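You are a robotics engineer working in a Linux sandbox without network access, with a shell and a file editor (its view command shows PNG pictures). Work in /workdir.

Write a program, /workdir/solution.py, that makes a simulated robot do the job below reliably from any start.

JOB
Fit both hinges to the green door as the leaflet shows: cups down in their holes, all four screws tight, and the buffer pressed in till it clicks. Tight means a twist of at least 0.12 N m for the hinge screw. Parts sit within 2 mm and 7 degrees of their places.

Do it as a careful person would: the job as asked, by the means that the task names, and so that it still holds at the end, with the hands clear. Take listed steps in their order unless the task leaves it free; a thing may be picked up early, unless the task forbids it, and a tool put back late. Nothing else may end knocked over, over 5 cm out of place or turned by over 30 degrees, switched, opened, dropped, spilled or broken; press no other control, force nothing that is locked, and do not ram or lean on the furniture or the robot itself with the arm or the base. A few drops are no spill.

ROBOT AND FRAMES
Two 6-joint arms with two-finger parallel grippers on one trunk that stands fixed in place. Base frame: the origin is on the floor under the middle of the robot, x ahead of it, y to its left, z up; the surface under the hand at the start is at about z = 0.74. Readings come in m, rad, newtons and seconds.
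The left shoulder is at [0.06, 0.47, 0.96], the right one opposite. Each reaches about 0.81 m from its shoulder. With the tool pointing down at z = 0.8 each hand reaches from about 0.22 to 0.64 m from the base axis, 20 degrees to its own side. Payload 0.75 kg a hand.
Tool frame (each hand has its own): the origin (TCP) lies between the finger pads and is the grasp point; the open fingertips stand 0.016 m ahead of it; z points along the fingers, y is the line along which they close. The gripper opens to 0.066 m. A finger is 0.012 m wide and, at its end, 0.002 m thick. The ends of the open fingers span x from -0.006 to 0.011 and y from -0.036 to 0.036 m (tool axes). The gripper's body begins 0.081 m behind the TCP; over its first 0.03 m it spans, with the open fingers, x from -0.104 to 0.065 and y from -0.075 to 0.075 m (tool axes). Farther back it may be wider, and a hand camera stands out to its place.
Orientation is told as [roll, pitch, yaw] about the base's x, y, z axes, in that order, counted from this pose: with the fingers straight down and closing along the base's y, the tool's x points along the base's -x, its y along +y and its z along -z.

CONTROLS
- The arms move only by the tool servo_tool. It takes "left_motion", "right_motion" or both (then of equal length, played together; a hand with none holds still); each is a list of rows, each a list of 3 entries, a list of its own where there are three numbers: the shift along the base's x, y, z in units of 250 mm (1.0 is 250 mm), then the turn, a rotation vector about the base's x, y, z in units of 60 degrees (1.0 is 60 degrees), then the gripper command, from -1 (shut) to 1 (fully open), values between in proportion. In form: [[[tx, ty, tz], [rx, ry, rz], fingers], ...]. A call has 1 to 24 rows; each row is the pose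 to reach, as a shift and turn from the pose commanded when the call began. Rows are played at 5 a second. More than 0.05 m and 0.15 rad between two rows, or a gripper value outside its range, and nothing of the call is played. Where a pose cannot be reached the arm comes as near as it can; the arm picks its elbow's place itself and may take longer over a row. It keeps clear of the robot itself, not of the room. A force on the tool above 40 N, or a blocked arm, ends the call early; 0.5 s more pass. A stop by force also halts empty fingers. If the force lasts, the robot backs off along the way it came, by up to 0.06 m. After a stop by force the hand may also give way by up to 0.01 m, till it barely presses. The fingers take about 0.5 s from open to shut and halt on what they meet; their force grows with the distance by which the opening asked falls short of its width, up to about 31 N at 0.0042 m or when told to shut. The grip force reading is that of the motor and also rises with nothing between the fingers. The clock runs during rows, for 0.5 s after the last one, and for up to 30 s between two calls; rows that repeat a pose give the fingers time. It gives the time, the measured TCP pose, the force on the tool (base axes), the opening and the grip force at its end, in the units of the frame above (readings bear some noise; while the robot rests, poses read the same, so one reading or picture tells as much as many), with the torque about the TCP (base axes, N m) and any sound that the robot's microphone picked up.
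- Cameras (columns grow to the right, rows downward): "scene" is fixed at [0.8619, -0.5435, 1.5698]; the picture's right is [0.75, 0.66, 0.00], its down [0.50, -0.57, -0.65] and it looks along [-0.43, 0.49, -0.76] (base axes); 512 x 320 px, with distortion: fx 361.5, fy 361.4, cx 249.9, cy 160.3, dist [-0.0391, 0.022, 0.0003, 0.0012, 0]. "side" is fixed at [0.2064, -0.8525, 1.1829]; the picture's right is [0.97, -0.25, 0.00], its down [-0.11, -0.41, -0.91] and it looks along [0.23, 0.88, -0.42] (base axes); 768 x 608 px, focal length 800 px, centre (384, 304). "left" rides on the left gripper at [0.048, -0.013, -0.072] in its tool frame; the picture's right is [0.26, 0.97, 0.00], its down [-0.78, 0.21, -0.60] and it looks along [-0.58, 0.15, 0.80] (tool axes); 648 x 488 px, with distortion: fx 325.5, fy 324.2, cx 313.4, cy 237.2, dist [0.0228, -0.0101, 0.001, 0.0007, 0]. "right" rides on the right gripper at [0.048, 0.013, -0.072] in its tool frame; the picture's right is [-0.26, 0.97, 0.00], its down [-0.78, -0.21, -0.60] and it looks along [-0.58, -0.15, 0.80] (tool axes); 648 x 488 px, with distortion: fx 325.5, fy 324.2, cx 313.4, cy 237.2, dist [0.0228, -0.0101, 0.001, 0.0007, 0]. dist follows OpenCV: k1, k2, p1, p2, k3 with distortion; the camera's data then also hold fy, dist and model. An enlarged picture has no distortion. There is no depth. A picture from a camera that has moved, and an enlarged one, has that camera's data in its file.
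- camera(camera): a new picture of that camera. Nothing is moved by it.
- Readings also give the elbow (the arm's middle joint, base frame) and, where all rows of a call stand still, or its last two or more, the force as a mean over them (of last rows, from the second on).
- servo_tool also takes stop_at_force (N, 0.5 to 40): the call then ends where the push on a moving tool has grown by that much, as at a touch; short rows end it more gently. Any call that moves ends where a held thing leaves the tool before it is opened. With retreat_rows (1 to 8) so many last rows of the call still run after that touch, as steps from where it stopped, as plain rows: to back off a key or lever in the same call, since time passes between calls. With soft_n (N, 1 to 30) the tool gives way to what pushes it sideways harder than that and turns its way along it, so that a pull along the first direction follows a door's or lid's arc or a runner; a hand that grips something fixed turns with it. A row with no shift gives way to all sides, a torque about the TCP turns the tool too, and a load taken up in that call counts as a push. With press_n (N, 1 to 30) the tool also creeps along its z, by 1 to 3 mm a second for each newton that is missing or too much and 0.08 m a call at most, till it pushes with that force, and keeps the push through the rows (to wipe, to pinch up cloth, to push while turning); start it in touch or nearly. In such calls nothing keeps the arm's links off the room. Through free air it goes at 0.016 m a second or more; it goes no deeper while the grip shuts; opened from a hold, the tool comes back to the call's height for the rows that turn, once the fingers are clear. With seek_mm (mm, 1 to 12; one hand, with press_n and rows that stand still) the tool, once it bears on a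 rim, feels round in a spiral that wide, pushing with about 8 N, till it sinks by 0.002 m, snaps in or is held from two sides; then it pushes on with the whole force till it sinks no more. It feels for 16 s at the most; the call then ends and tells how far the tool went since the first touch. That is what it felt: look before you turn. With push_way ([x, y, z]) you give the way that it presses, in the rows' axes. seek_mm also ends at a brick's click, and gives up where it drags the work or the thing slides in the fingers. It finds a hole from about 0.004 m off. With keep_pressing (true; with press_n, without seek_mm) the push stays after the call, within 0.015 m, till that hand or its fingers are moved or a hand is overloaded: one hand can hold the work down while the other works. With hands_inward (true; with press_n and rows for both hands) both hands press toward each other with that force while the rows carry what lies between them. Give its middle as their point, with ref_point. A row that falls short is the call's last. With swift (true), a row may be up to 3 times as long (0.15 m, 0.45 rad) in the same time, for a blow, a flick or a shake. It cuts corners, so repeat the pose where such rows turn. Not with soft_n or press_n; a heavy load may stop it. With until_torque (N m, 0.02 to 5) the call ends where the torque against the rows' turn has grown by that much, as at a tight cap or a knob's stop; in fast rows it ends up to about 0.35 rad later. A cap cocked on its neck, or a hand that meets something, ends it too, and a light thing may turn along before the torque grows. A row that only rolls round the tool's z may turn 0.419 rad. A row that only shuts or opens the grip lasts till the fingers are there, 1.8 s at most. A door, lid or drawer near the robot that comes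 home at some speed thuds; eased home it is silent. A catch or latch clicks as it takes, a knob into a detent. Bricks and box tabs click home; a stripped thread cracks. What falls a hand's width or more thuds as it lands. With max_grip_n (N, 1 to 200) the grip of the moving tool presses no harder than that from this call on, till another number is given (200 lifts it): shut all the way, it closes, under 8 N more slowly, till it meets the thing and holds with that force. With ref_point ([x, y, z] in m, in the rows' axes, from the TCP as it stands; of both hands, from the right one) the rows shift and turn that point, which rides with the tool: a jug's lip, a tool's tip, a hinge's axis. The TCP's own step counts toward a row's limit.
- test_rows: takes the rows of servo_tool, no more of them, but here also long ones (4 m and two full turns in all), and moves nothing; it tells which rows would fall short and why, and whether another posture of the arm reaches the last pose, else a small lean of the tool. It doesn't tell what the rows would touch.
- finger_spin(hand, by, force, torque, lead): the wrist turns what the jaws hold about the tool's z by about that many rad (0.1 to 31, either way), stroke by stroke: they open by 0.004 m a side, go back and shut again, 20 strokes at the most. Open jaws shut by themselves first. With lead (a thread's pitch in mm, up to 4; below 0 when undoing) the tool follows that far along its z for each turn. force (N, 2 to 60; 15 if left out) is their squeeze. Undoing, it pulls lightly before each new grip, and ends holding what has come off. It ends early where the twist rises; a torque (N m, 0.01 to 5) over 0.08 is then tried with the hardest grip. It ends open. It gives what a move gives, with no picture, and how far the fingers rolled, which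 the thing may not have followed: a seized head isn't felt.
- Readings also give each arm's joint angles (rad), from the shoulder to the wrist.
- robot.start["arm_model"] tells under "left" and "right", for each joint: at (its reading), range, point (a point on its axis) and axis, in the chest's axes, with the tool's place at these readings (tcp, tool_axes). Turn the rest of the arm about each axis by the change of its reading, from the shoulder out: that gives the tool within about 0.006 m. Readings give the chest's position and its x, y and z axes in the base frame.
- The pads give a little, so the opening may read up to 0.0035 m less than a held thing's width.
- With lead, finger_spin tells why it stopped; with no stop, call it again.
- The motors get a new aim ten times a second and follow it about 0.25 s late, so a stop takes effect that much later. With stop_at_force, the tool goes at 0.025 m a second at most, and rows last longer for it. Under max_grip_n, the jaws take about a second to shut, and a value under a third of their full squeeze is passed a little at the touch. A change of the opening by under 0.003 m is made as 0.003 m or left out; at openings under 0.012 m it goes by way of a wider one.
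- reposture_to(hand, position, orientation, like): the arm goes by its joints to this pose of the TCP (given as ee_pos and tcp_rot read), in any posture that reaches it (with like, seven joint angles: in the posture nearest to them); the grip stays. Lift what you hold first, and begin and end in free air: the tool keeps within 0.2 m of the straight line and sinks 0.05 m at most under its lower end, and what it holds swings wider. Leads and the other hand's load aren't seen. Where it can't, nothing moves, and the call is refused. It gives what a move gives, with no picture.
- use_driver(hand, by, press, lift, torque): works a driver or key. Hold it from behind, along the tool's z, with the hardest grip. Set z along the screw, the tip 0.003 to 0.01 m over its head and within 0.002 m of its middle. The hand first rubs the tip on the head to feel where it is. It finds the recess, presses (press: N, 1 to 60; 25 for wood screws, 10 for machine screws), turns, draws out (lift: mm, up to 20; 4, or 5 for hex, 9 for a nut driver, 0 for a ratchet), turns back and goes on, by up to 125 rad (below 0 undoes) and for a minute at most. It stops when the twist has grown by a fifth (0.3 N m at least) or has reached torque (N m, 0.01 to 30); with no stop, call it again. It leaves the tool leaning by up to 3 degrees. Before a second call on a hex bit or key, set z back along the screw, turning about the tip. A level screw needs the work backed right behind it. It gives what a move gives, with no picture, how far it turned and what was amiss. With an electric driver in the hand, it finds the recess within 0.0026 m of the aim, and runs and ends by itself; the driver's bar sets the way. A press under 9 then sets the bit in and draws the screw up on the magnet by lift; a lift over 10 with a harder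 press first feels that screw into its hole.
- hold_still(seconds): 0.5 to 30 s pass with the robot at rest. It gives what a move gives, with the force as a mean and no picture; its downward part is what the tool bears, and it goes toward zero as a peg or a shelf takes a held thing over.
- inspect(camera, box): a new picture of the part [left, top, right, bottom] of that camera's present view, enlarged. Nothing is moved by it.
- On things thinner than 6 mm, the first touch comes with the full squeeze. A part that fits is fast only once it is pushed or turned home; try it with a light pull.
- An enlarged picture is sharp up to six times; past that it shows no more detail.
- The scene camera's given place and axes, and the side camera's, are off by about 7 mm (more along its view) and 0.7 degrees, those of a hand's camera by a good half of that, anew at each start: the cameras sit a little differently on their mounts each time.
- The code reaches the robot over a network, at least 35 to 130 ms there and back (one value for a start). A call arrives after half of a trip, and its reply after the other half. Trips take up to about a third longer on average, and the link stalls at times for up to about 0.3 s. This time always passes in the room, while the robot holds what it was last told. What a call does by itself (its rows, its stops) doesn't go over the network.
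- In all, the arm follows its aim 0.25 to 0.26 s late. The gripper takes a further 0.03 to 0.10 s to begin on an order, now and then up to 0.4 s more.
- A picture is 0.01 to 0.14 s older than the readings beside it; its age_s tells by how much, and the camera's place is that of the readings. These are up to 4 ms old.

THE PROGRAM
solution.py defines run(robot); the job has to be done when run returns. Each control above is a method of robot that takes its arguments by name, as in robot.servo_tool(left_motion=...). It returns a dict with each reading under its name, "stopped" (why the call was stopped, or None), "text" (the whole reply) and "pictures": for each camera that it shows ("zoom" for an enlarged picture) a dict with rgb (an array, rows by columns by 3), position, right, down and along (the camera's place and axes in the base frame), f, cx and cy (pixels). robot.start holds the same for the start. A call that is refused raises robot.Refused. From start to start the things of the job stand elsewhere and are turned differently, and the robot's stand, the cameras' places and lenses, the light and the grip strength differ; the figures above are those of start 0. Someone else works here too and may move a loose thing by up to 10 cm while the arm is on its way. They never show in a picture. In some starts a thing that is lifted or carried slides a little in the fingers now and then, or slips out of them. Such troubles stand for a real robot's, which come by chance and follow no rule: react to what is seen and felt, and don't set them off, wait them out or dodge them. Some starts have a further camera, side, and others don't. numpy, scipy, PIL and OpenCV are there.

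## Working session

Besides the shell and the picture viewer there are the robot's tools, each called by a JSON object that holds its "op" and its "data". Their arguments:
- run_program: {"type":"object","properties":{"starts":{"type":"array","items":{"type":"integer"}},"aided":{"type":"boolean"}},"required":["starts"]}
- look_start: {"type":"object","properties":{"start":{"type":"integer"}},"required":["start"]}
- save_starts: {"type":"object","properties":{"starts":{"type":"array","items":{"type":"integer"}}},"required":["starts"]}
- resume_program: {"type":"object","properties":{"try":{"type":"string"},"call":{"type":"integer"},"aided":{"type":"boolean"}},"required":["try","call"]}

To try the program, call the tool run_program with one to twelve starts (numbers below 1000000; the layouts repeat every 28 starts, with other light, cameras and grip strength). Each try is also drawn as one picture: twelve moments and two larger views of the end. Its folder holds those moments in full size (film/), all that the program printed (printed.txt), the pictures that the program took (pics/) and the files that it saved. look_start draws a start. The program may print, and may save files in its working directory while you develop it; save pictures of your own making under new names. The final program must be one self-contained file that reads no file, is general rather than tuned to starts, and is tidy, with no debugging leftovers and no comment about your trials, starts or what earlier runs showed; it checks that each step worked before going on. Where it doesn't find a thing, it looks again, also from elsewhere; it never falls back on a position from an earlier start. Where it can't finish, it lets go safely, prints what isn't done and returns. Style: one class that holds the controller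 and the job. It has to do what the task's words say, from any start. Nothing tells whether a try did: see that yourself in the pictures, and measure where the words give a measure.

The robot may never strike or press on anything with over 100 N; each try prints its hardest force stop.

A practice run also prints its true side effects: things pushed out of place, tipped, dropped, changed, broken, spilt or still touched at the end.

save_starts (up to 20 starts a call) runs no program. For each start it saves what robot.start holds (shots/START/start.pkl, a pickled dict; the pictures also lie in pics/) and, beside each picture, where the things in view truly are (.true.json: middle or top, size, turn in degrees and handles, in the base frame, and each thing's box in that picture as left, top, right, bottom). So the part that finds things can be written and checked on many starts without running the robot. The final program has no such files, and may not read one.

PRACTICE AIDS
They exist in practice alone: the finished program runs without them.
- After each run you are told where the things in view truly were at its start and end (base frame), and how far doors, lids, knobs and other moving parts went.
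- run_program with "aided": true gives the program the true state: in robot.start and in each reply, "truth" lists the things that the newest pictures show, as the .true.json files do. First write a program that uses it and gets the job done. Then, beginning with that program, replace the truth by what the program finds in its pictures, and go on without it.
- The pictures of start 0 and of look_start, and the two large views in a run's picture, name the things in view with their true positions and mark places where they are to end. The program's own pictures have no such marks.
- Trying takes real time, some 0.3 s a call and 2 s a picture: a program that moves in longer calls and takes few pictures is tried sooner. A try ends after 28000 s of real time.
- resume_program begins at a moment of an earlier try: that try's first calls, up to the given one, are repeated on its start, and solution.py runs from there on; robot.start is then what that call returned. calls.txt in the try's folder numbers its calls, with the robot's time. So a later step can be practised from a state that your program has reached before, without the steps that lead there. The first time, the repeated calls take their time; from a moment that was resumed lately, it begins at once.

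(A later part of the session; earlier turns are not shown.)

```bash
cd /workdir && cat dev/sumlog.sh; for r in runs/054_start47 runs/054_start51; do dev/sumlog.sh $r | tr '|' '\n' | cut -c1-260; done
```

```text
#!/bin/bash
# compact summary of runs: step -> calls, failures
for d in "$@"; do echo "== $d"; grep 'STEP\|FAIL\|END\|Error' $d/log.txt | sed -e 's/ real=.*//' -e 's/STEP //' -e 's/ [a-z_]* t=[0-9]*$//' -e 's/; the commanded.*//' -e 's/see whether a \(.*\) is in its hole/see \1/' | tr -s ' ' | cut -c1-150 | tr '\n' '|'; echo; done
== runs/054_start47
 0 find the parts and the tools
 75 draw the door within reach
101 fit hinge 1
158 fit hinge 2
189 set screw 3
189 FAIL no grip brings the screw to its place 
 
190 set screw 3
248 set screw 1
305 set screw 4
338 set screw 2
370 tighten screw 1
399 tighten screw 2
417 tighten screw 3
460 tighten screw 4
466 FAIL the screw is not seen under the bit 
 
467 find the door
472 see screw
485 tighten screw 4
517 FAIL the screw has not gone down 
 
518 see screw
533 tighten screw 4
561 put the driver back
631 FAIL a driver is not found again 
 
632 put the driver back
667 FAIL a driver is not found again 
 
668 put the driver back
702 FAIL a driver is not found again 
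 
703 put the driver back
737 FAIL a driver is not found again 
 
738 put the driver back
776 FAIL a driver is not found again 
 
777 put the driver back
777 put the driver back
END ['put the driver back', 'set the buffer', 'press the buffer in'] 779 calls real 1879 1819.8

== runs/054_start51
 0 find the parts and the tools
 73 fit hinge 1
160 fit hinge 2
193 set screw 3
245 set screw 1
275 set screw 4
308 set screw 2
341 tighten screw 1
358 FAIL the right arm was stopped: stopped in row 7 (right hand): the arm was blocked
359 tighten screw 1
360 FAIL the right arm was stopped: stopped in row 10 (right hand): the arm was blocked
361 tighten screw 1
362 FAIL the right arm was stopped: stopped in row 8 (right hand): the arm was blocked
363 tighten screw 1
364 FAIL the right arm was stopped: stopped in row 8 (right hand): the arm was blocked
365 tighten screw 1
370 FAIL the right arm was stopped: stopped in row 6 (right hand): the arm was blocked (hand on something outside)
371 tighten screw 1
371 tighten screw 1
385 tighten screw 1
END ['tighten screw 1', 'tighten screw 2', 'tighten screw 3', 'tighten screw 4', 'put the driver back', 'set the buffer', 'press the buffer in'] 386 c
```

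```bash
cd /workdir && wc -l src/* && cat src/g_job.py
```

```text
   271 src/a_geometry.py
   244 src/b_shapes.py
   270 src/c_vision.py
   260 src/d_motion.py
   456 src/e_look.py
   253 src/f_handle.py
   431 src/g_job.py
  2185 total
    # ---- the door

    def plan_touch(self, place, way=0 * UP):
        """The best way for shut fingertips to come down on a place and go on from there."""
        options = touches()
        tools = np.array([[shift(place + step) @ option.tool for step in (0 * UP, 0.035 * UP, way)] for option in options])
        boxes = self.obstacles(self.door, *(thing for thing in self.things if thing.kind is BUFFER and thing.seat is not None))
        joints, cost = map(np.array, zip(*(self.postures(arm, tools, hand_balls(0), boxes) for arm in self.arms)))
        cost += [option.cost for option in options]
        a, k = np.unravel_index(cost.argmin(), cost.shape)
        return Record(cost=cost[a, k], arm=self.arms[a], goal=tools[k, 0], point=options[k].point, above=joints[a, k, 1])

    def touch(self, place, way=0 * UP):
        """Bring shut fingertips over a place; returns the arm, its pose at the place and the tool's point."""
        plan = self.plan_touch(place, way)
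        if not np.isfinite(plan.cost):
            raise RuntimeError("no fingertip reaches the place to be pressed")
        self.travel(plan.arm, plan.above, 0)
        return plan.arm, plan.goal, plan.point

    def in_the_way(self, way):
        """The things on the table that the door would meet if it were shifted so."""
        pose, half = DOOR.boxes[0]
        return [thing for thing in self.things if not self.on_door(carry(thing.pose, thing.kind.middle)) and any(
            box_distance(carry(thing.pose, thing.kind.points[::5]), shift(way * part) @ self.door.pose @ pose, half).min() < 0.008
            for part in (0.5, 1))]

    def choose_push(self, misfit):
        """Where and by how much to push the door first, so that one or two pushes leave the least misfit."""
        pushes = [(carry(self.door.pose, at), self.door.pose[:3, :3] @ (-at * LEVEL / norm(at[:2])))
                  for at in PUSHES if not self.part_in(shift(at))]
        pushes = [(place, way) for place, way in pushes if np.isfinite(self.plan_touch(place, 0.02 * way).cost)]
        lengths = np.arange(0, 0.086, 0.005)
        plans = [(8 * max(misfit(a * first + b * second), 0) + a + b + 0.01 * (b > 0), place, a * first)
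                 for place, first in pushes for _, second in pushes for a in lengths[2:] for b in lengths if b <= a]
        if not plans:
            raise RuntimeError("no fingertip reaches a place to push the door")
        return min(sorted(plans, key=lambda plan: plan[0])[:60], key=lambda plan: plan[0] + sum(
            0.004 if thing.kind in (SCREW, BUFFER) else 0.04 for thing in self.in_the_way(plan[2])))[1:]

    def slide_door(self, misfit):
        """Push the door, in a cup's hole or at an edge, to where some misfit of its shift is gone."""
        self.prepare(self.door)
        place, way = self.choose_push(misfit)
        for thing in self.in_the_way(way):
            if thing.kind in (HINGE, SCREW, BUFFER):
                self.clear_away(thing)
        start, stroke = self.door.pose[:3, 3].copy(), way * (1 + 0.012 / norm(way))
        arm, goal, point = self.touch(place, stroke)
        self.line(arm, shift(0, 0, 0.018) @ goal)
        self.settle(arm, shift(0, 0, 0.018) @ goal, point, tries=2)
        self.door.lost = True
        if self.dab(arm, goal, point, gain=0)[2] < 0.005:
            self.plough(arm, goal, point, stroke)
            self.move_door(shift(way) @ self.door.pose)
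        self.rise(arm, 0.04)
        self.find_door()
        self.drawn += self.door.pose[:3, 3] - start
        if norm(self.door.pose[:3, 3] - start) < 0.3 * norm(way):
            raise RuntimeError("the door does not slide")

    def clear_away(self, thing):
        """Take a small part off the table and lay it on the door."""
        for _ in range(6):
            self.prepare(thing)
            self.take(thing, np.array([[grip.cost for grip in thing.kind.grips]] * 2))
            if self.holder(thing):
                return self.set_aside(self.holder(thing))
        raise RuntimeError(f"a {thing.kind.name} stays in the door's way")

    def draw_door_near(self):
        self.slide_door(lambda way: overreach(shift(way) @ self.door.pose))

    def push_door_back(self):
        self.slide_door(lambda way: norm(self.drawn + way) - 0.025)

    # ---- hinges

    def seated(self, hinge, cup):
        """Look at a hinge from above; returns whether its cup is down in the hole, and how far it is turned."""
        place = carry(self.door.pose, cup[:3, 3])
        arm = self.look_from_above(place + 0.01 * UP, (20, 10, 30, 40, 50), but=hinge)
        picture = self.picture(arm, place + 0.015 * UP, 0.13)
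        fit = track(picture, HINGE, self.door.pose @ cup, [0.03, 0.03, 0.06, 0.003, 0.003, 0.003], (5, 4, 3, 2, 1, 0.6),
                    others=[(DOOR, self.door.pose @ shift(0, 0, -0.002))])
        self.door.lost = not self.fit_door(picture, place, 1.0, [(HINGE, fit.pose), (RIM, fit.pose)])
        error = untwist(inv(self.door.pose @ cup) @ fit.pose)
        hinge.score, hinge.error = fit.score, error
        hinge.lost = fit.score < HINGE.least or norm(error[:2]) > 0.04 or norm(error[3:5]) > 0.006 or abs(error[5]) > 0.003
        if not hinge.lost:
            self.move_door(shift(*(fit.pose - self.door.pose @ cup)[:2, 3], 0) @ self.door.pose)
            hinge.pose = self.door.pose @ cup @ rz(error[2])
        return not (hinge.lost or self.door.lost), error[2]

    def fit_hinge(self, cup):
        """Put a hinge's cup down into its hole, the arm toward the door's edge."""
        hinge = self.next_part(HINGE, cup)
        arm, pose = self.bring(hinge, lambda: [self.door.pose @ cup], HINGE.lift)
        self.sight_door(arm, pose[:3, 3], CUP_RADIUS)
        if not self.feel_for_cup(arm, cup):
            self.rise(arm, HINGE.lift)
            self.set_aside(arm)
            raise RuntimeError("the cup does not find its hole")
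        self.let_go(arm)
        down, turned = self.seated(hinge, cup)
        if not down or abs(turned) > 1.6 * DEG:
            raise RuntimeError("the hinge does not sit right")
        hinge.seat = inv(self.door.pose) @ hinge.pose

    def feel_for_cup(self, arm, cup):
        """Dab the held hinge at a hole and press it down once it sinks in; returns whether it did."""
        first, aligned = arm.grip.hold, None

        def goal(aside):
            return shift(aside) @ self.door.pose @ cup @ inv(arm.grip.hold), carry(arm.grip.hold, -CUP_DEPTH * UP)

        self.line(arm, goal(HINGE.lift * UP)[0])
        for aside in search(0.0025, 0.005):
            self.check_hold(arm)
            if angle_between(first, arm.grip.hold) > 20 * DEG:
                break
            if aligned is None or angle_between(aligned, arm.grip.hold) > 4 * DEG:
                self.line(arm, goal((CUP_DEPTH + 0.01) * UP)[0])
                self.settle(arm, *goal((CUP_DEPTH + 0.005) * UP))
                aligned = arm.grip.hold
            miss = self.dab(arm, *goal(aside + CUP_DEPTH * UP), deep=0.007)
            if miss[2] < -0.004:
                self.push(arm, *goal((aside + miss) * LEVEL), 8)
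                return True
        return False

    # ---- screws and buffer

    def close_up(self, arm, hole):
        """A picture of a hole and of all the flange that lies on it."""
        cup = min((cup[:3, 3] for cup in CUPS + [BUFFER_HOLE]), key=lambda middle: norm(middle - hole[:3, 3]))
        return self.picture(arm, carry(self.door.pose, 0.3 * hole[:3, 3] + 0.7 * cup) + 0.008 * UP, 0.075)

    def tip_over(self, arm, hole, level=None):
        """Where the held thing's tip is from a hole, by one picture of both; None if the tip is not seen.

        A slanting view cannot tell near from high, so either the door's level is given or the tip rests on the door.
        """
        picture = self.close_up(arm, hole)
        seen = self.check_hold(arm, picture)
        tip, sight = (picture.tool @ arm.grip.hold)[:3, 3], (self.door.pose @ hole - picture.pose)[:3, 3]
        level = np.clip(tip[2], TABLE + BOARD - 0.004, TABLE + BOARD + 0.004) if level is None else level
        self.move_door(shift(sight * (level - self.door.pose[2, 3]) / sight[2]) @ self.door.pose)
        place = carry(self.door.pose, hole[:3, 3])
        hides_hole = arm.held.kind is BUFFER and norm(tip - place) < 0.012
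        found = any(self.fit_door(picture, place, loose, level=level) for loose in (0.5, 2.0)[:2 - hides_hole])
        self.door.lost = not (found or hides_hole)
        return tip - carry(self.door.pose, hole[:3, 3]) if seen else None

    def eye_over(self, hole):
        """Where the hinge's eye is from the pilot hole under it; zero for a hole without one."""
        eyes = [carry(thing.pose, eye) - carry(self.door.pose, hole[:3, 3])
                for thing in self.things if thing.kind is HINGE and thing.seat is not None for eye in EYES]
        return next((eye * LEVEL for eye in eyes if norm(eye) < 0.015), 0 * UP)

    def stand(self, kind, hole):
        """Stand a screw or the buffer upright in the mouth of its hole."""
        thing = self.next_part(kind, hole)
        arm, pose = self.bring(thing, lambda: rolled(self.door.pose @ hole), kind.lift)
        seat = inv(self.door.pose) @ pose
        self.sight_door(arm, pose[:3, 3], 0.012)
        try:
            entered = self.feel_for_mouth(arm, hole, seat)
        finally:
            if not arm.held:
                thing.seat = hole
        if not entered:
            self.rise(arm, kind.lift)
            self.set_aside(arm)
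            raise RuntimeError(f"the {kind.name} does not find its hole")
        self.let_go(arm)
        thing.seat = hole
        thing.lost = not self.stands(arm, thing)

    def feel_for_mouth(self, arm, hole, seat):
        """Dab the held thing's tip at a hole; returns whether it is seen to have entered.

        Where a hinge has turned, the tip goes into its eye and draws that over the hole.
        """
        def goal(aside):
            return shift(aside) @ self.door.pose @ seat @ inv(arm.grip.hold), arm.grip.hold[:3, 3]

        kind, bare = arm.held.kind, -0.017 * np.sign(hole[0, 3]) * self.door.pose[:3, 0]
        self.line(arm, goal(bare + 0.012 * UP)[0])
        self.settle(arm, *goal(bare + 0.006 * UP), tries=2)
        self.dab(arm, *goal(bare), deep=0.003)
        self.tip_over(arm, hole)
        level, aligned, unseen_tips = self.door.pose[2, 3], None, 0
        for aside in search(0.001, 0.002):
            pivoted = 0 if aligned is None else angle_between(aligned, arm.grip.hold)
            if aligned is None or 5 * DEG < pivoted < 20 * DEG:
                self.settle(arm, *goal(0.005 * UP), tries=2)
                self.tip_over(arm, hole, level)
                aligned = arm.grip.hold
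            if self.door.lost:
                raise RuntimeError("the hole is not where it was")
            if pivoted > 20 * DEG or unseen_tips > 2 or not arm.grip.fine:
                break
            eye = self.eye_over(hole)
            self.dab(arm, *goal(eye * max(0.6, 1 - 0.0008 / max(norm(eye), MM)) + aside), deep=kind.sink)
            for feeling in range(4):
                tip, eye = self.tip_over(arm, hole, level), self.eye_over(hole)
                if tip is None or self.door.lost:
                    unseen_tips += 1
                    break
                inside = tip[2] < kind.mouth
                if inside and norm(eye) < 0.0022 and norm(tip[:2]) < 0.0013 + 2.5 * max(-tip[2], 0):
                    return True
                if inside and feeling < 3:
                    self.shove(arm, -tip * LEVEL)
                elif not feeling and arm.grip.fine and norm((tip - eye)[:2]) < 0.0013:
                    self.press_on(arm, tip[2] + kind.sink)
                else:
                    break
        return False

    def stands(self, arm, thing):
        """See whether a screw or the buffer is upright in its hole, and take note of its pose."""
        kind, place = thing.kind, (self.door.pose @ thing.seat)[:3, 3]
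        picture = self.close_up(arm, thing.seat)
        self.fit_door(picture, place)
        mouth = self.door.pose @ thing.seat
        others = [(DOOR, self.door.pose)] + [(other.kind, other.pose) for other in self.things if other.kind is HINGE]
        sunk = thing.pushed or kind is BUFFER
        guesses = [mouth @ shift(0, 0, depth) for depth in ((0, -0.004, -0.008, -0.011) if sunk else (0,))]
        if kind is BUFFER:                                # it hides its hole, so it is the door's best mark there
            guesses = sweep(picture, shaded(kind), guesses[2:3], 0.008) + guesses
        for guess in guesses:
            fit = track(picture, shaded(kind), guess, [0.08, 0.08, 0.001, 0.0008, 0.0008, 0.002 if sunk else 0.0007], (2.5, 1.5, 1, 0.6), guess, others)
            thing.score, thing.error = fit.score, untwist(inv(mouth) @ fit.pose)
            aside = (fit.pose - mouth)[:3, 3] * LEVEL
            if fit.score > kind.least and fit.pose[2, 2] > 0.96 and norm(aside) < (0.008 if kind is BUFFER else 0.0025):
                self.move_door(shift(aside) @ self.door.pose)
                thing.pose, thing.lost = fit.pose, False
                return True
        return False

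    def look_again(self, thing):
        """Find out whether a screw or the buffer is still in its hole, and how deep."""
        self.prepare(self.door)
        place = (self.door.pose @ thing.seat)[:3, 3]
        for chance in (0, 2):
            arm = self.look_from_above(place + 0.008 * UP, (50, 40, 60), chance=chance, but=thing)
            if self.stands(arm, thing):
                return
        thing.seat = None

    def aim_bit(self, arm, screw):
        """See the driver's bit and the screw's head in one picture."""
        picture = self.picture(arm, carry(screw.pose, RECESS), 0.06)
        driver = picture.tool @ arm.grip.hold
        fit = track(picture, BIT, driver, [0.006, 0.008, 0.005, 0.0005, 0.0003, 0.0005], (2, 1.3, 0.8, 0.5),
                    picture.tool @ shift(arm.grip.point))
        self.driver.score = fit.score
        if fit.score > 0.4:
            arm.grip.hold = inv(picture.tool) @ fit.pose
        fit = max((track(picture, SCREW, pose, [0.04, 0.04, 0.001, 0.003, 0.003, 0.0003], (2.5, 1.5, 1, 0.6),
                         shift(carry(pose, RECESS)), [(DRIVER, picture.tool @ arm.grip.hold)])
                   for pose in [screw.pose] + sweep(picture, SCREW, [screw.pose], 0.012)), key=lambda fit: fit.score)
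        screw.score = fit.score
        if fit.score < 0.4:                               # the driver's bar may hide the head, but not the hinge
            return self.fit_door(picture, screw.pose[:3, 3])
        self.move_door(shift(*(fit.pose - screw.pose)[:2, 3], 0) @ self.door.pose)
        screw.pose = fit.pose
        return True

    def drive(self, hole):
        """Run a standing screw in with the electric driver until it is tight."""
        screw = self.part_in(hole)
        arm, pose = self.bring(self.driver, lambda: rolled(shift(carry(screw.pose, RECESS) - 0.006 * UP)), DRAW)

        def goal(height):
            return shift(carry(screw.pose, RECESS) + height * UP) @ rz(heading(pose)) @ inv(arm.grip.hold), arm.grip.hold[:3, 3]

        self.line(arm, goal(0.025)[0])
        for height in (0.018, 0.009):
            self.settle(arm, *goal(height), tries=2)
            if not self.aim_bit(arm, screw) and height > 0.01:
                screw.lost = self.door.lost = True
                raise RuntimeError("the screw is not seen under the bit")
        for _ in range(4):
            miss = self.dab(arm, *goal(0), deep=0.003)
            if miss[2] < 0.0013 and norm(miss[:2]) < 0.002:
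                break
        screw.pushed = True
        bottom, still = (self.door.pose @ hole)[2, 3] + TIGHT + RECESS[2], 0
        self.heard.discard("click")
        for force in np.minimum(np.arange(14, 70, 4), 30):
            still = (still + 1) * (self.bear_down(arm, *goal(0), force) < 0.0004)
            if "click" in self.heard or force == 30 and still >= 3:
                break
        left = carry(self.tool(arm), arm.grip.hold[:3, 3])[2] - bottom
        screw.pose = self.door.pose @ hole @ shift(0, 0, TIGHT + max(left, 0))
        screw.fast = "click" in self.heard and left < 0.002
        screw.lost = not screw.fast
        self.bear_down(arm, *goal(0), 0)
        self.free_bit(arm)
        if not screw.fast:
            raise RuntimeError("the screw has not gone down")

    def free_bit(self, arm):
        """Draw the bit out of a screw's head; it is turned a little to and fro, lest the last twist hold it there."""
        here, point = self.tool(arm), arm.grip.hold[:3, 3]
        tip = carry(here, point)
        for tried, angle in enumerate((1.5, 3, 0, 4.5, -1.5, 6, -3)):
            self.push(arm, shift(tip) @ rz(angle * DEG) @ shift(-tip) @ here, point, -20 - 2 * tried)
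            if carry(self.tool(arm), point)[2] > tip[2] + 0.007:
                return self.rise(arm, DRAW - 0.01)
        raise RuntimeError("the bit sticks in the screw")

    def press_buffer(self):
        """Press the standing buffer home with the shut fingertips."""
        buffer = self.part_in(BUFFER_HOLE)
        self.prepare(buffer)
        arm, goal, point = self.touch(carry(buffer.pose, BUFFER_TOP))
        self.settle(arm, shift(0, 0, 0.006) @ goal, point)
        self.dab(arm, goal, point, deep=0.002)
        with suppress(RuntimeError):                      # the hardest push may end in a stop by force
            for force in range(12, 73, 5):
                if "snap" not in self.heard:
                    self.bear_down(arm, goal, point, force)
        buffer.left = carry(self.tool(arm), point)[2] - self.door.pose[2, 3] - HOME - BUFFER_TOP[2]
        self.bear_down(arm, goal, point, 0)
        self.rise(arm, 0.03)
        buffer.fast = "snap" in self.heard
        buffer.lost = not buffer.fast
        if not buffer.fast:
            raise RuntimeError("the buffer has not clicked in")

    # ---- the driver's block

    def stow_driver(self):
        """Put the driver back into its block."""
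        arm, pose = self.bring(self.driver, lambda: rolled(self.block.pose, both_ways(0, 6, 12, 18)), DRAW)
        mouth, seat = carry(self.block.pose, [0, 0, 0.064]), inv(self.block.pose) @ pose
        picture = self.picture(arm, mouth, 0.12)
        fit = track(picture, BLOCK_ALONE, self.block.pose, [1e-4, 1e-4, 0.03, 0.004, 0.004, 0.0006], (8, 5, 3, 1.5, 0.8),
                    shift(mouth), [(DRIVER, picture.tool @ arm.grip.hold)])
        self.block.score = fit.score
        if fit.count > 15:
            self.block.pose = fit.pose
        goal, point = self.block.pose @ seat @ inv(arm.grip.hold), arm.grip.hold[:3, 3]
        self.settle(arm, shift(0, 0, 0.071) @ goal, point, tries=2)
        for aside in search(0.003, 0.006):
            miss = self.dab(arm, shift(aside + 0.064 * UP) @ goal, point, deep=0.008)
            if miss[2] < -0.005:
                break
        else:
            self.rise(arm, 0.02)
            raise RuntimeError("the bit does not find the hole in the block")
        self.line(arm, shift(aside + 0.004 * UP) @ goal, 0.008)
        self.push(arm, shift(aside) @ goal, point, 4)
        self.let_go(arm)
        self.look_at(arm, self.driver)
        self.driver.fast = self.driver.pose[2, 2] > 0.98 and norm((self.driver.pose - self.block.pose)[:3, 3]) < 0.012

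    # ---- the whole job

    def next_part(self, kind, seat):
        """The loose part of a kind that is to go to a seat: the one in hand, or else the nearest easy one."""
        place = (self.door.pose @ seat)[:3, 3]
        return min((thing for thing in self.things if thing.kind is kind and thing.seat is None),
                   key=lambda thing: norm(thing.pose[:3, 3] - place) + 0.1 * thing.misses - 9 * bool(self.holder(thing)))

    def part_in(self, seat):
        return next((thing for thing in self.things if thing.seat is not None and norm((thing.seat - seat)[:2, 3]) < 0.005), None)

    def pending(self):
        """What is still to be done, in order: each a description, a method and its arguments."""
        if not self.surveyed:
            return [("find the parts and the tools", self.survey)]
        looks = [("find the door", self.find_door)] * self.door.lost
        looks += [(f"see whether a {thing.kind.name} is in its hole", self.look_again, thing)
                  for thing in self.things if thing.lost and thing.seat is not None]
        work = [(f"fit hinge {i + 1}", self.fit_hinge, cup) for i, cup in enumerate(CUPS) if not self.part_in(cup)]
        screws = [self.part_in(pilot) for pilot in PILOTS]
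        work += [(f"set screw {i + 1}", self.stand, SCREW, PILOTS[i]) for i in (2, 0, 3, 1) if not screws[i]]
        work += [(f"tighten screw {i + 1}", self.drive, PILOTS[i]) for i in range(4) if not (screws[i] and screws[i].fast)]
        if work and overreach(self.door.pose) > (0.025 if self.part_in(CUPS[0]) else 0.011):
            work.insert(0, ("draw the door within reach", self.draw_door_near))
        if not self.driver.fast:
            work.append(("put the driver back", self.stow_driver))
        buffer = self.part_in(BUFFER_HOLE)
        if not buffer:
            work.append(("set the buffer", self.stand, BUFFER, BUFFER_HOLE))
        if not (buffer and buffer.fast):
            work.append(("press the buffer in", self.press_buffer))
        if norm(self.drawn) > 0.04:
            work.append(("shift the door back", self.push_door_back))
        return looks + work

    def attempt(self, method, *arguments):
        """Try a step and return whether it worked; if not, say why and get the hands clear."""
        try:
            method(*arguments)
            return True
        except RuntimeError as trouble:
            self.report(trouble)
            for arm in self.arms:
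                if not arm.parked:
                    with suppress(RuntimeError):
                        self.rise(arm, DRAW if arm.held is self.driver else 0.03)
            return False

    def report(self, trouble):
        print(trouble)

    def run(self):
        failures = Counter()
        for _ in range(STEPS):
            steps = self.pending()
            if not steps or failures[steps[0][0]] == TRIES:
                break
            failures[steps[0][0]] += not self.attempt(*steps[0][1:])
        if self.surveyed and not self.driver.fast:
            self.attempt(self.stow_driver)
        for arm in self.arms:
            if arm.held:
                self.attempt(self.set_aside, arm)
            self.attempt(self.park, arm)
        for description, *_ in self.pending():
            print("not done:", description)


def run(robot):
    Fitter(robot).run()
```

```bash
cd /workdir && cat src/f_handle.py
```

```text
    # ---- choosing grips

    def grip_costs(self, thing, poses, lift, boxes, least=0.003, part=slice(None)):
        """Postures and costs, by arm, pose and grip, for taking or leaving a thing at some poses."""
        kind = thing.kind
        tools = runs(kind, poses[:, None] @ np.array([grip.tool for grip in kind.grips]), lift)
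        joints, cost = np.zeros((2, *tools.shape[:3], 6)), np.zeros((2, *tools.shape[:2]))
        for opening in {grip.opening for grip in kind.grips}:
            group = np.array([grip.opening == opening for grip in kind.grips])
            for a, arm in enumerate(self.arms):
                joints[a][:, group], cost[a][:, group] = self.postures(
                    arm, tools[:, group], hand_balls(opening)[part], boxes, (least, 0.014))
        return joints, cost

    def free_places(self, thing, attitude=None):
        """Poses in which a thing can be laid on the door, at rest or else in some attitude, and the risk of each."""
        kind = thing.kind
        ways = [(kind.rests[k], risk) for k, risk in kind.places.items()] if attitude is None else [(attitude, 0)]
        places, risk = map(np.array, zip(*((self.door.pose @ resting(kind, rz(angle) @ way, x, y, 0), risk)
                                           for x, y in SPOTS for angle in circle(16) for way, risk in ways)))
        hulls = spread(places, kind.hull)
        free = np.all([box_distance(hulls, *box).min(1) > 0.03 for box in self.obstacles(thing, self.door)], 0)
        return places[free], risk[free]

    def prospects(self, thing, targets, lift):
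        """Places on the door to lay a thing down, and the cost still to come from each place and each grip."""
        kind, boxes = thing.kind, self.obstacles(thing)
        own = np.array([grip.cost for grip in kind.grips])
        direct = self.grip_costs(thing, np.array(targets), lift, boxes)[1].min(1)
        direct[:, [not grip.fine for grip in kind.grips]] = np.inf
        places, risk = self.free_places(thing)
        tall = [(pose, half) for pose, half in boxes if pose[2, 3] > TABLE + BOARD + 0.02]
        cost = self.grip_costs(thing, places, kind.lift, tall, part=slice(-11, None, 2))[1]
        balls = hand_balls(kind.grips[0].opening)
        for k, grip in enumerate(kind.grips):
            heights = (places @ grip.tool)[:, 2] @ np.c_[balls[:, :3], np.ones(len(balls))].T - balls[:, 3]
            cost[:, :, k] += shortfall(heights.min(1) + 0.004 - TABLE - BOARD, 0.014, 0.003)
        from_grip = direct
        for _ in range(3):
            from_place = (cost + own + from_grip[:, None]).min((0, 2)) + risk + REGRIP
            from_grip = np.minimum(direct, (cost + from_place[:, None]).min(1))
        return places, from_place, from_grip + own

    def choose_grip(self, thing, from_grip):
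        """The arm, the grip, the tool's pose and the drawn-back posture with which to take a thing.

        Grips like those that have been tried cost more.  Where there is no other way, the fingers may graze something.
        """
        poses, extra = stances(thing)
        tools = poses[:, None] @ np.array([grip.tool for grip in thing.kind.grips])
        extra = extra[:, None] + sum(1.5 * np.exp(-((tools - tool)[..., :3, :] ** 2 @ [2.5, 2.5, 2.5, 400]).sum(2)) for tool in thing.tried)
        for least in (0.003, 0.0, -0.003)[:1 + thing.misses]:
            joints, cost = self.grip_costs(thing, poses, self.lift(thing), self.obstacles(thing), least)
            cost = cost + from_grip[:, None] + extra
            a, p, g = np.unravel_index(cost.argmin(), cost.shape)
            if np.isfinite(cost[a, p, g]):
                return self.arms[a], thing.kind.grips[g], tools[p, g], joints[a, p, g, 1]
        thing.lost, thing.misses = True, thing.misses + 1
        raise RuntimeError(f"no grip brings the {thing.kind.name} to its place")

    def choose_pose(self, arm, poses, lift, extra=0.0):
        """Cost, pose and lifted posture of the best of some poses for the held thing."""
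        tools = runs(arm.held.kind, np.array(poses) @ inv(arm.grip.hold), lift)
        joints, cost = self.postures(arm, tools, hand_balls(arm.grip.opening), self.obstacles())
        best = np.argmin(cost + extra)
        return (cost + extra)[best], poses[best], joints[best, 2]

    def lift(self, thing):
        """How far a thing has to rise to come free."""
        return DRAW if thing.kind is DRIVER and thing.pose[2, 2] > 0.9 else thing.kind.lift

    # ---- taking and leaving things

    def holder(self, thing):
        return next((arm for arm in self.arms if arm.held is thing), None)

    def take(self, thing, from_grip):
        """Grip a thing and lift it; nothing is taken if the last look shows it elsewhere."""
        kind = thing.kind
        arm, grip, planned, joints = self.choose_grip(thing, from_grip)
        self.travel(arm, joints, grip.opening)
        if not self.look_at(arm, thing):
            thing.misses += 1
            return
        goal = min(stances(thing)[0] @ grip.tool, key=lambda tool: norm(offset(tool, planned)[3:]))
        if norm(offset(goal, planned, grip.point) * np.repeat([1, 0.05], 3)) > 0.012:
            return
        way = goal[:3, 2] if kind.size > 0.05 else -UP
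        short = shift(-way * (0.012 if kind.size < 0.05 else 0.02)) @ goal
        self.line(arm, short)
        thing.tried.append(goal)
        if self.settle(arm, short, grip.point, way, 2) and self.arrive(arm, goal, grip.point, way, 0.002 * (kind.size < 0.05)):
            self.fingers(arm, 0)
            for _ in range(3 * (kind is DRIVER)):         # a handle caught by its corners turns square in a few tries
                if self.width(arm) > grip.span + 0.0006:
                    self.fingers(arm, self.width(arm) + 0.008)
                    self.fingers(arm, 0)
        if arm.opening or abs(self.width(arm) - grip.span) > 0.35 * grip.span + 0.0015:
            thing.misses += 1
            self.fingers(arm, grip.opening)
            self.line(arm, shift(0, 0, 0.01) @ goal @ shift(0, 0, -kind.back))
            return
        slip = untwist(shift(-grip.point) @ inv(self.tool(arm)) @ goal @ shift(grip.point)) * [0, 1, 0, 1, 0, 1]
        arm.grip = Record(**vars(grip), width=self.width(arm), first_score=0,
                          hold=shift(grip.point) @ twist(slip) @ shift(-grip.point) @ inv(grip.tool))
        arm.held, thing.seat, thing.fast, thing.pushed = thing, None, False, False
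        self.rise(arm, self.lift(thing))
        self.check_hold(arm)

    def check_hold(self, arm, picture=None):
        """See how the held thing sits in the fingers; returns whether that could be seen.

        In a picture of its own, a thing that fits much worse than at first is sought where it may have slid.
        """
        kind, grip, search_wide = shaded(arm.held.kind), arm.grip, picture is None
        picture = picture or self.picture(arm, carry(self.tool(arm) @ grip.hold, kind.middle), 1.3 * kind.size + 0.015)
        if kind.round:
            picture = Record(**{**vars(picture), "blinds": [], "cache": {}})
        pose, about = picture.tool @ grip.hold, picture.tool @ shift(grip.point)
        doubt = [0.1, 0.1, 0.1, 0.002, 0.0007, 0.001] if kind.round else [0.02, 0.05, 0.02, 0.002, 0.0005, 0.002]
        if kind.round and not search_wide:                # at its hole it is only pushed along its axis, or pivots
            about, doubt = pose @ shift(carry(inv(grip.hold), grip.point)), [0.1, 0.1, 0.1, 0.0002, 0.0005, 0.002]
        windows = np.array([4, 3, 2, 1.3, 0.8, 0.6]) * kind.reach
        fit = track(picture, kind, pose, doubt, windows, about)
        if fit.score < max(0.7 * grip.first_score, 0.5):
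            guesses = [about @ shift(carry(ry(angle), [0.003 * kind.reach, 0, 0])) @ inv(about) @ pose for angle in circle(6)]
            guesses += [about @ ry(pivot * DEG) @ inv(about) @ pose for pivot in both_ways(12, 24, 36) if kind.round]
            fit = max([fit] + [track(picture, kind, guess, doubt, windows, about) for guess in guesses], key=lambda fit: fit.score)
        if search_wide and fit.score < 0.7 * grip.first_score:
            down = about[:3, 1] * about[2, 1] - UP
            guesses = [shift(down * far) @ about @ ry(pivot * DEG) @ inv(about) @ pose
                       for far in np.linspace(-0.1, 0.45, 15) * kind.size for pivot in both_ways(0, 15, 30)[1:]]
            slid = max((track(picture, kind, guess, doubt, windows, about) for guess in guesses
                        if min(box_distance(about[:3, 3], guess @ at, half) for at, half in kind.boxes) < 0.005),
                       key=lambda fit: fit.score, default=fit)
            if slid.score > max(0.8 * grip.first_score, fit.score + 0.15):
                fit = slid
        arm.held.score = fit.score
        grip.first_score = grip.first_score or max(fit.score, 0.35)
        if fit.score > max(0.55 * grip.first_score, 0.3):
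            grip.hold = inv(picture.tool) @ fit.pose
            slid = carry(grip.hold @ grip.tool, grip.point) - grip.point
            if kind is SCREW and slid @ [0.88, 0, 0.47] < -0.0023:     # its head is near the pads' edge
                grip.fine = False
            return True
        return False

    def let_go(self, arm):
        """Ease the arm, open the fingers and draw the hand back."""
        thing = arm.held
        self.push(arm, self.tool(arm), arm.grip.point, 0, rows=1)
        tool = self.tool(arm)
        thing.pose, arm.held = tool @ arm.grip.hold, None
        self.fingers(arm, arm.grip.opening)
        self.line(arm, shift(0, 0, 0.004) @ tool @ shift(0, 0, -thing.kind.back))

    def look_at(self, arm, thing):
        """See where a thing is that should be before the open hand; returns whether it was there."""
        middle = carry(thing.pose, thing.kind.middle)
        picture = self.picture(arm, middle, 1.3 * thing.kind.size + 0.02)
        if self.refine(picture, thing):
            return True
        thing.seat = None
        self.rise(arm, 0.03)
        self.find_again(thing)
        return False

    def set_down(self, arm, places, extra=0.0):
        """Lay the held thing down at the best of some places, let it go and see how it has come to rest.

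        A small thing that has twisted in the fingers is let go as it hangs, and left to tip over.
        """
        thing = arm.held
        for _ in range(3):
            choices = [(shift(0, 0, drop) @ places, extra) for drop in (0, 0.006, 0.014)]
            if thing.kind.round:
                poses, risk = self.free_places(thing, DOWN @ ry(-35 * DEG) @ arm.grip.hold)
                choices[2:2] = [(shift(0, 0, drop) @ poses, risk) for drop in (0, 0.006)]
            for poses, risk in choices:
                cost, pose, joints = self.choose_pose(arm, poses, thing.kind.lift, risk)
                if np.isfinite(cost):
                    break
            else:
                raise RuntimeError(f"there is no room to lay the {thing.kind.name} down")
            if self.carry_to(arm, joints):
                break
        goal, point = pose @ inv(arm.grip.hold), carry(arm.grip.hold, thing.kind.middle)
        self.line(arm, shift(0, 0, 0.008) @ goal)
        self.settle(arm, shift(0, 0, 0.008) @ goal, point, tries=1)
        self.dab(arm, goal, point, deep=0.003)
        self.let_go(arm)
        self.look_at(arm, thing)

    def set_aside(self, arm):
        """Lay the held thing down on the door wherever that is easy."""
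        self.set_down(arm, *self.free_places(arm.held))

    def carry_to(self, arm, joints):
        """Carry the held thing to a posture; returns whether it still sits in the fingers much as it did."""
        before = arm.grip.hold
        self.travel(arm, joints)
        self.check_hold(arm)
        change = offset(before, arm.grip.hold)
        return norm(change[:3]) < 0.006 and norm(change[3:]) < 8 * DEG

    def bring(self, thing, targets, lift):
        """Carry a thing to just over one of some poses, laying it down and taking it anew as needed."""
        for _ in range(12):
            arm = self.holder(thing)
            if not arm:
                self.prepare(thing)
                self.take(thing, self.prospects(thing, targets(), lift)[2])
                continue
            cost, pose, joints = self.choose_pose(arm, targets(), lift, 0 if arm.grip.fine else np.inf)
            if cost > REGRIP:
                places, from_place, _ = self.prospects(thing, targets(), lift)
                detour = self.choose_pose(arm, places, thing.kind.lift, from_place)[0]
                if detour <= cost:
                    self.set_down(arm, places, from_place if np.isfinite(detour) else 0)
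                    continue
            if self.carry_to(arm, joints):
                thing.tried = []
                return arm, pose
        raise RuntimeError(f"the {thing.kind.name} does not come into a grip that serves")

    def prepare(self, thing):
        """Empty the hands, and find a thing that has gone astray."""
        for arm in self.arms:
            if arm.held:
                self.set_aside(arm)
        if thing.lost:
            self.find_again(thing)

    def sight_door(self, arm, place, radius):
        """With a thing in hand, look at a place on the door, stepping aside if the hand hides it."""
        here = self.tool(arm)
        steps = np.array([[0, 0, 0]] + [carry(rz(angle), [far, 0, up]) for far in (0.03, 0.06, 0.09, 0.12)
                                        for up in (0, 0.02) for angle in circle(12)])
        tools = np.array([[shift(step) @ here, here] for step in steps])
        joints, cost = self.postures(arm, tools, self.balls(arm), self.obstacles())
        screens = finger_solids(np.eye(4), arm.grip.width) + solids(arm.held.kind, arm.grip.hold)
        camera, ring = arm.mount @ CAMERA[arm.name], place + lathe((radius / MM, 0), sides=8)
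        for i, tool in enumerate(tools[:, 0]):
            points = carry(inv(tool), ring)
            x, y, z = carry(inv(camera), points).T
            cost[i] += 10 * norm(steps[i]) + 4 * np.mean(hidden(points, camera[:3, 3], screens) | (abs(x) > 0.85 * z) | (abs(y) > 0.65 * z))
        if cost.argmin():
            self.travel(arm, joints[cost.argmin(), 0])
        picture = self.picture(arm, place, 0.05 + 3 * radius)
        if not (self.fit_door(picture, place) or self.fit_door(picture, place, 2.5)):
            self.door.lost = True
            raise RuntimeError("the door is not where it was")
```

```bash
cd /workdir && cat src/d_motion.py
```

```text
# ----------------------------------------------------------------------------------- the job

class Fitter:
    """Drives the two arms and does the job.  A step that fails raises RuntimeError."""

    def __init__(self, robot):
        self.robot, self.readings = robot, dict(robot.start)
        self.rng = np.random.default_rng(0)
        self.table = self.door = self.driver = self.block = self.unseen = None
        self.things, self.drawn = [], np.zeros(3)
        self.surveyed, self.heard = False, set()
        self.arms = [Record(name=name, side=side, bias=np.zeros(6), mount=np.eye(4), trim=np.zeros(6), sense=0,
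                            opening=OPEN, held=None, grip=None, stroke=None, parked=False, jolted=False, views=[], tint=None,
                            lens=robot.start["pictures"][name]) for name, side in SIDES.items()]
        for arm in self.arms:
            arm.command = forward(arm.side, self.motor_aim(arm, self.joints(arm)))

    # ---- readings

    def call(self, control, **arguments):
        try:
            reply = getattr(self.robot, control)(**arguments)
        except self.robot.Refused as refusal:
            raise RuntimeError(f"{control} was refused: {refusal}") from refusal
        self.readings.update(reply)
        self.heard |= {sound for sound in ("click", "snap") if sound in reply["text"].partition("heard:")[2]}
        return reply

    def read_pose(self, arm):
        pose = shift(self.readings[arm.name + "_ee_pos"])
        pose[:3, :3] = Rotation.from_euler("xyz", self.readings[arm.name + "_tcp_rot"]).as_matrix()
        return pose @ DOWN

    def joints(self, arm):
        """True joint angles; the pose reading refines the coarser angle readings."""
        joints = np.delete(self.readings[arm.name + "_joint angles"], 2)
        weights = np.repeat([1e4, 2e3], 3)
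        jac = jacobian(arm.side, joints) * weights[:, None]
        error = offset(forward(arm.side, joints), self.read_pose(arm)) * weights
        return joints + np.linalg.solve(jac.T @ jac + np.eye(6) / 0.002 ** 2, jac.T @ error) + arm.bias

    def tool(self, arm):
        return forward(arm.side, self.joints(arm))

    def width(self, arm):
        return self.readings[arm.name + "_width"]

    # ---- moving

    def weight(self, arm, joints):
        return gravity(arm.side, joints, arm.held.kind.mass if arm.held else 0)

    def friction(self, arm, joints):
        """By how much each joint stays behind its aim."""
        return MM * (np.array([5, 2, 2.5, 3, 3, 4]) + [0, 1.6, 1.6, 0, 0, 0] * abs(self.weight(arm, joints)))

    def motor_aim(self, arm, joints):
        """What to ask of the soft joints so that they come to rest at these true angles."""
        return joints - arm.bias - GIVE * self.weight(arm, joints) + arm.trim

    def last_aim(self, arm):
        return nearest(arm.side, arm.command, self.joints(arm) - arm.bias)

    def play(self, arm, aims):
        """Send motor aims, one a row, with rows put in where a step would be too long; returns whether all ran."""
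        last, poses = self.last_aim(arm), []
        for aim in aims:
            step = offset(forward(arm.side, last), forward(arm.side, aim))
            count = int(max(norm(step[:3]) / 0.04, norm(step[3:]) / 0.12)) + 1
            poses.extend(forward(arm.side, np.linspace(last, aim, count + 1)[1:]))
            last = aim
        return all(self.servo(arm, poses[first:first + 24]) for first in range(0, len(poses), 24))

    def servo(self, arm, poses):
        """Command some poses and watch over the load; returns whether the arm could take them all."""
        steps = [offset(arm.command, pose) for pose in poses]
        rows = [[(s[:3] / 0.25).tolist(), (s[3:] / (60 * DEG)).tolist(), 2 * arm.opening / OPEN - 1] for s in steps]
        reply = self.call("servo_tool", **{arm.name + "_motion": rows})
        stopped, short = reply["stopped"], "out of reach" in reply["text"]
        arm.command, arm.jolted = poses[-1], arm.jolted or short or bool(stopped)
        if stopped:
            arm.command = self.read_pose(arm)
        elif short:
            arm.command = forward(arm.side, self.motor_aim(arm, self.joints(arm)))
        if arm.held and (self.width(arm) < 0.4 * arm.grip.width or "left the tool" in (stopped or "")):
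            thing, arm.held = arm.held, None
            pose = self.tool(arm) @ arm.grip.hold
            thing.pose, thing.lost = shift(0, 0, -self.gap(thing.kind, pose)) @ pose, True
            raise RuntimeError(f"the {thing.kind.name} left the fingers")
        if stopped:
            raise RuntimeError(f"the {arm.name} arm was stopped: {stopped}")
        return not short

    def fingers(self, arm, opening, rows=4):
        if opening != arm.opening:
            arm.opening = opening
            self.servo(arm, [arm.command] * rows)

    def follow(self, arm, path):
        arm.parked = False
        return self.play(arm, [self.motor_aim(arm, joints) for joints in [*path, path[-1]]])

    def line(self, arm, goal, step=0.015):
        """Move the tool in a straight line."""
        path, start = [self.joints(arm)], self.tool(arm)
        way = offset(start, goal)
        count = int(max(norm(way[:3]) / step, norm(way[3:]) / 0.06)) + 1
        for part in np.arange(1, count + 1) / count:
            pose = shift(start[:3, 3] + way[:3] * part) @ turn(way[3:] * part) @ shift(-start[:3, 3]) @ start
            path.append(nearest(arm.side, pose, path[-1]))
        if abs(np.diff(path, axis=0)).max() > 0.5 or path[-1][2] < ELBOW_SET + 0.1 or not self.follow(arm, path[1:]):
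            raise RuntimeError(f"a straight move is out of the {arm.name} arm's reach")

    def obstacles(self, *but):
        things = [thing for thing in [self.door, self.unseen, *self.things] if thing
                  and not any(thing is other for other in (*but, *(arm.held for arm in self.arms)))]
        return [(thing.pose @ pose, half) for thing in things for pose, half in thing.kind.boxes]

    def balls(self, arm):
        if not arm.held:
            return hand_balls(arm.opening)
        load = carry(arm.grip.hold, arm.held.kind.hull)
        return np.vstack([hand_balls(arm.grip.width), np.c_[load, np.zeros(len(load))]])

    def travel(self, arm, goal, opening=OPEN):
        """Go to a posture by a free path, with the other arm out of the way; empty fingers end so far open."""
        for other in self.arms:
            if other is not arm and goal is not PARKED:
                self.park(other)
        if not arm.held and opening < arm.opening:
            self.fingers(arm, opening)
        balls, boxes, arm.trim, arm.sense = self.balls(arm), self.obstacles(), np.zeros(6), 0

        def room(joints):
            return clearance(arm.side, joints, balls, boxes)

        for _ in range(4):
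            corners = route(self.joints(arm), goal, room, self.rng)
            if corners is None:
                raise RuntimeError(f"the {arm.name} arm finds no free way")
            self.follow(arm, paced(arm.side, corners, balls, room))
            arrived = abs(self.joints(arm) - goal).max() < 0.15
            if arm.jolted:
                self.take_aim(arm, goal if arrived else self.joints(arm))
            if arrived:
                return self.fingers(arm, arm.opening if arm.held else opening)
        raise RuntimeError(f"the {arm.name} arm does not reach its posture")

    def take_aim(self, arm, joints):
        """Command the posture that the arm has outright, so that its commanded pose is known again."""
        aim = self.motor_aim(arm, joints)
        pose = forward(arm.side, aim)
        with suppress(RuntimeError):
            reply = self.call("reposture_to", hand=arm.name, position=pose[:3, 3].tolist(), like=np.insert(aim, 2, 0).tolist(),
                              orientation=Rotation.from_matrix((pose @ DOWN)[:3, :3]).as_euler("xyz").tolist())
            arm.jolted = bool(reply["stopped"])
            arm.command = self.read_pose(arm) if arm.jolted else pose

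    def park(self, arm):
        if not arm.parked:
            self.travel(arm, PARKED)
            arm.parked = True

    def dab(self, arm, goal, point, way=-UP, deep=0.0, gain=0.6):
        """Draw straight back a little and come at a pose afresh, then aim deeper if told to.

        Every joint arrives from the same side each time, so that its friction repeats, and
        the arm's trim learns from the miss.  Returns by how much the tool's point missed.
        """
        joints = nearest(arm.side, goal, self.joints(arm))
        weights = np.repeat([1, 0.05], 3)
        jac = jacobian(arm.side, joints, point) * weights[:, None]
        cure = np.linalg.solve(jac.T @ jac + 0.012 ** 2 * np.eye(6), jac.T) * weights
        ahead = cure[:, :3] @ way
        arm.sense = np.where(ahead + 0.2 * arm.sense > -0.15, 1, -1)
        lag = arm.sense * self.friction(arm, joints)
        aim = self.motor_aim(arm, joints) + lag
        clear = self.last_aim(arm) - 0.008 * ahead - 2 * lag * (abs(ahead) > 0.15)
        back = aim - 0.005 * ahead - 2 * lag - 0.003 * arm.sense
        depths = np.r_[-0.004, -0.002, np.linspace(0, deep, 1 + int(np.ceil(deep / 0.003)))]
        self.play(arm, [clear, clear, back, back] + [aim + ahead * depth for depth in depths])
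        arm.stroke = aim + ahead * deep, ahead
        error = offset(self.tool(arm), goal, point)
        miss = -error[:3]
        if deep:
            error[:3] -= way * (error[:3] @ way)
        arm.trim = arm.trim + gain * cure @ error
        return miss

    def press_on(self, arm, depth):
        """Go on from the end of the last dab, every joint in the sense that it had."""
        aim, ahead = arm.stroke
        self.play(arm, [aim + ahead * depth * part for part in (0.5, 1, 1)])

    def settle(self, arm, goal, point, way=-UP, tries=3):
        """Learn the arm's trim for a pose in free air; returns whether the arm gets there."""
        for gain in (1, 0.7, 0.5, 0.4)[:tries]:
            miss = norm(self.dab(arm, goal, point, way, gain=gain))
            if miss < 0.8 * MM:
                break
        return miss < 5 * MM

    def arrive(self, arm, goal, point, way, deep):
        """Dab at a pose until the point lands close to it; returns False if something is in the way."""
        blocked = 0
        for tried in range(6):
            miss = self.dab(arm, goal, point, way, deep)
            blocked = (blocked + 1) * (miss @ way < -4.5 * MM)
            if blocked > 1 or not blocked and norm(miss - (deep > 0) * way * (miss @ way)) < (1.2 + tried / 4) * MM:
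                break
        return not blocked

    def push(self, arm, goal, point, force, rows=3):
        """Hold a pose while the joints' give presses the point down with about this force."""
        joints = nearest(arm.side, goal, self.joints(arm))
        aim = self.motor_aim(arm, joints) - GIVE * jacobian(arm.side, joints, point)[2] * force
        last = self.last_aim(arm)
        self.play(arm, [*np.linspace(last, aim, int(abs(aim - last).max() / 0.015) + 2)[1:]] + [aim] * rows)

    def bear_down(self, arm, goal, point, force, rows=3):
        """Push straight down in line with a pose, from the height that the point has; returns how far it sank."""
        before = carry(self.tool(arm), point)[2]
        self.push(arm, shift(0, 0, before - carry(goal, point)[2]) @ goal, point, force, rows)
        return before - carry(self.tool(arm), point)[2]

    def shove(self, arm, way):
        """Move the tool by a few mm without drawing back first."""
        joints = self.joints(arm)
        step = nearest(arm.side, shift(way) @ self.tool(arm), joints) - joints
        aim = self.motor_aim(arm, joints + step)
        self.play(arm, [aim] + [aim + np.clip(step / 0.002, -1, 1) * self.friction(arm, joints)] * 3)

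    def plough(self, arm, goal, point, way):
        """Move the tool's point along a way from a pose, aiming ever farther ahead while something holds it back."""
        along, lead = way / norm(way), 0 * UP
        for _ in range(int(norm(way) / 0.008) + 12):
            rest = way - offset(goal, self.tool(arm), point)[:3]
            if rest @ along < 0.002:
                break
            lead = lead + along * min(rest @ along, 0.008) + np.clip((rest - along * (rest @ along)) / 2, -0.003, 0.003)
            lead[2] = max(lead[2], -0.008)
            self.push(arm, shift(lead) @ goal, point, 0, rows=1)
        self.push(arm, shift(-0.004 * along) @ self.tool(arm), point, 0)

    def rise(self, arm, height):
        self.line(arm, shift(0, 0, height) @ self.tool(arm))

    def postures(self, arm, tools, balls, boxes, room=(0.003, 0.014)):
        """Best posture and its cost for each run of tool poses (last axis but two) in a stack."""
        joints, cost = inverse(arm.side, tools)
        cost = cost.mean(-1) / 2 + cost[..., 0] / 2
        cost[abs(joints - joints[..., :1, :]).max((-1, -2)) > 0.7] = np.inf
        usable = np.isfinite(cost)
        if usable.any():
            space = np.hstack([clearance(arm.side, part, balls, boxes).min(-1)
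                               for part in np.array_split(joints[usable], usable.sum() // 500 + 1)])
            cost[usable] += shortfall(space, room[1], room[0])
        cost += 0.06 * abs(joints[..., 0, :] - self.joints(arm)).sum(-1) + 0.08 * abs(joints[..., 0, 3])
        return np.where((cost[0] <= cost[1])[..., None, None], *joints), cost.min(0)
```

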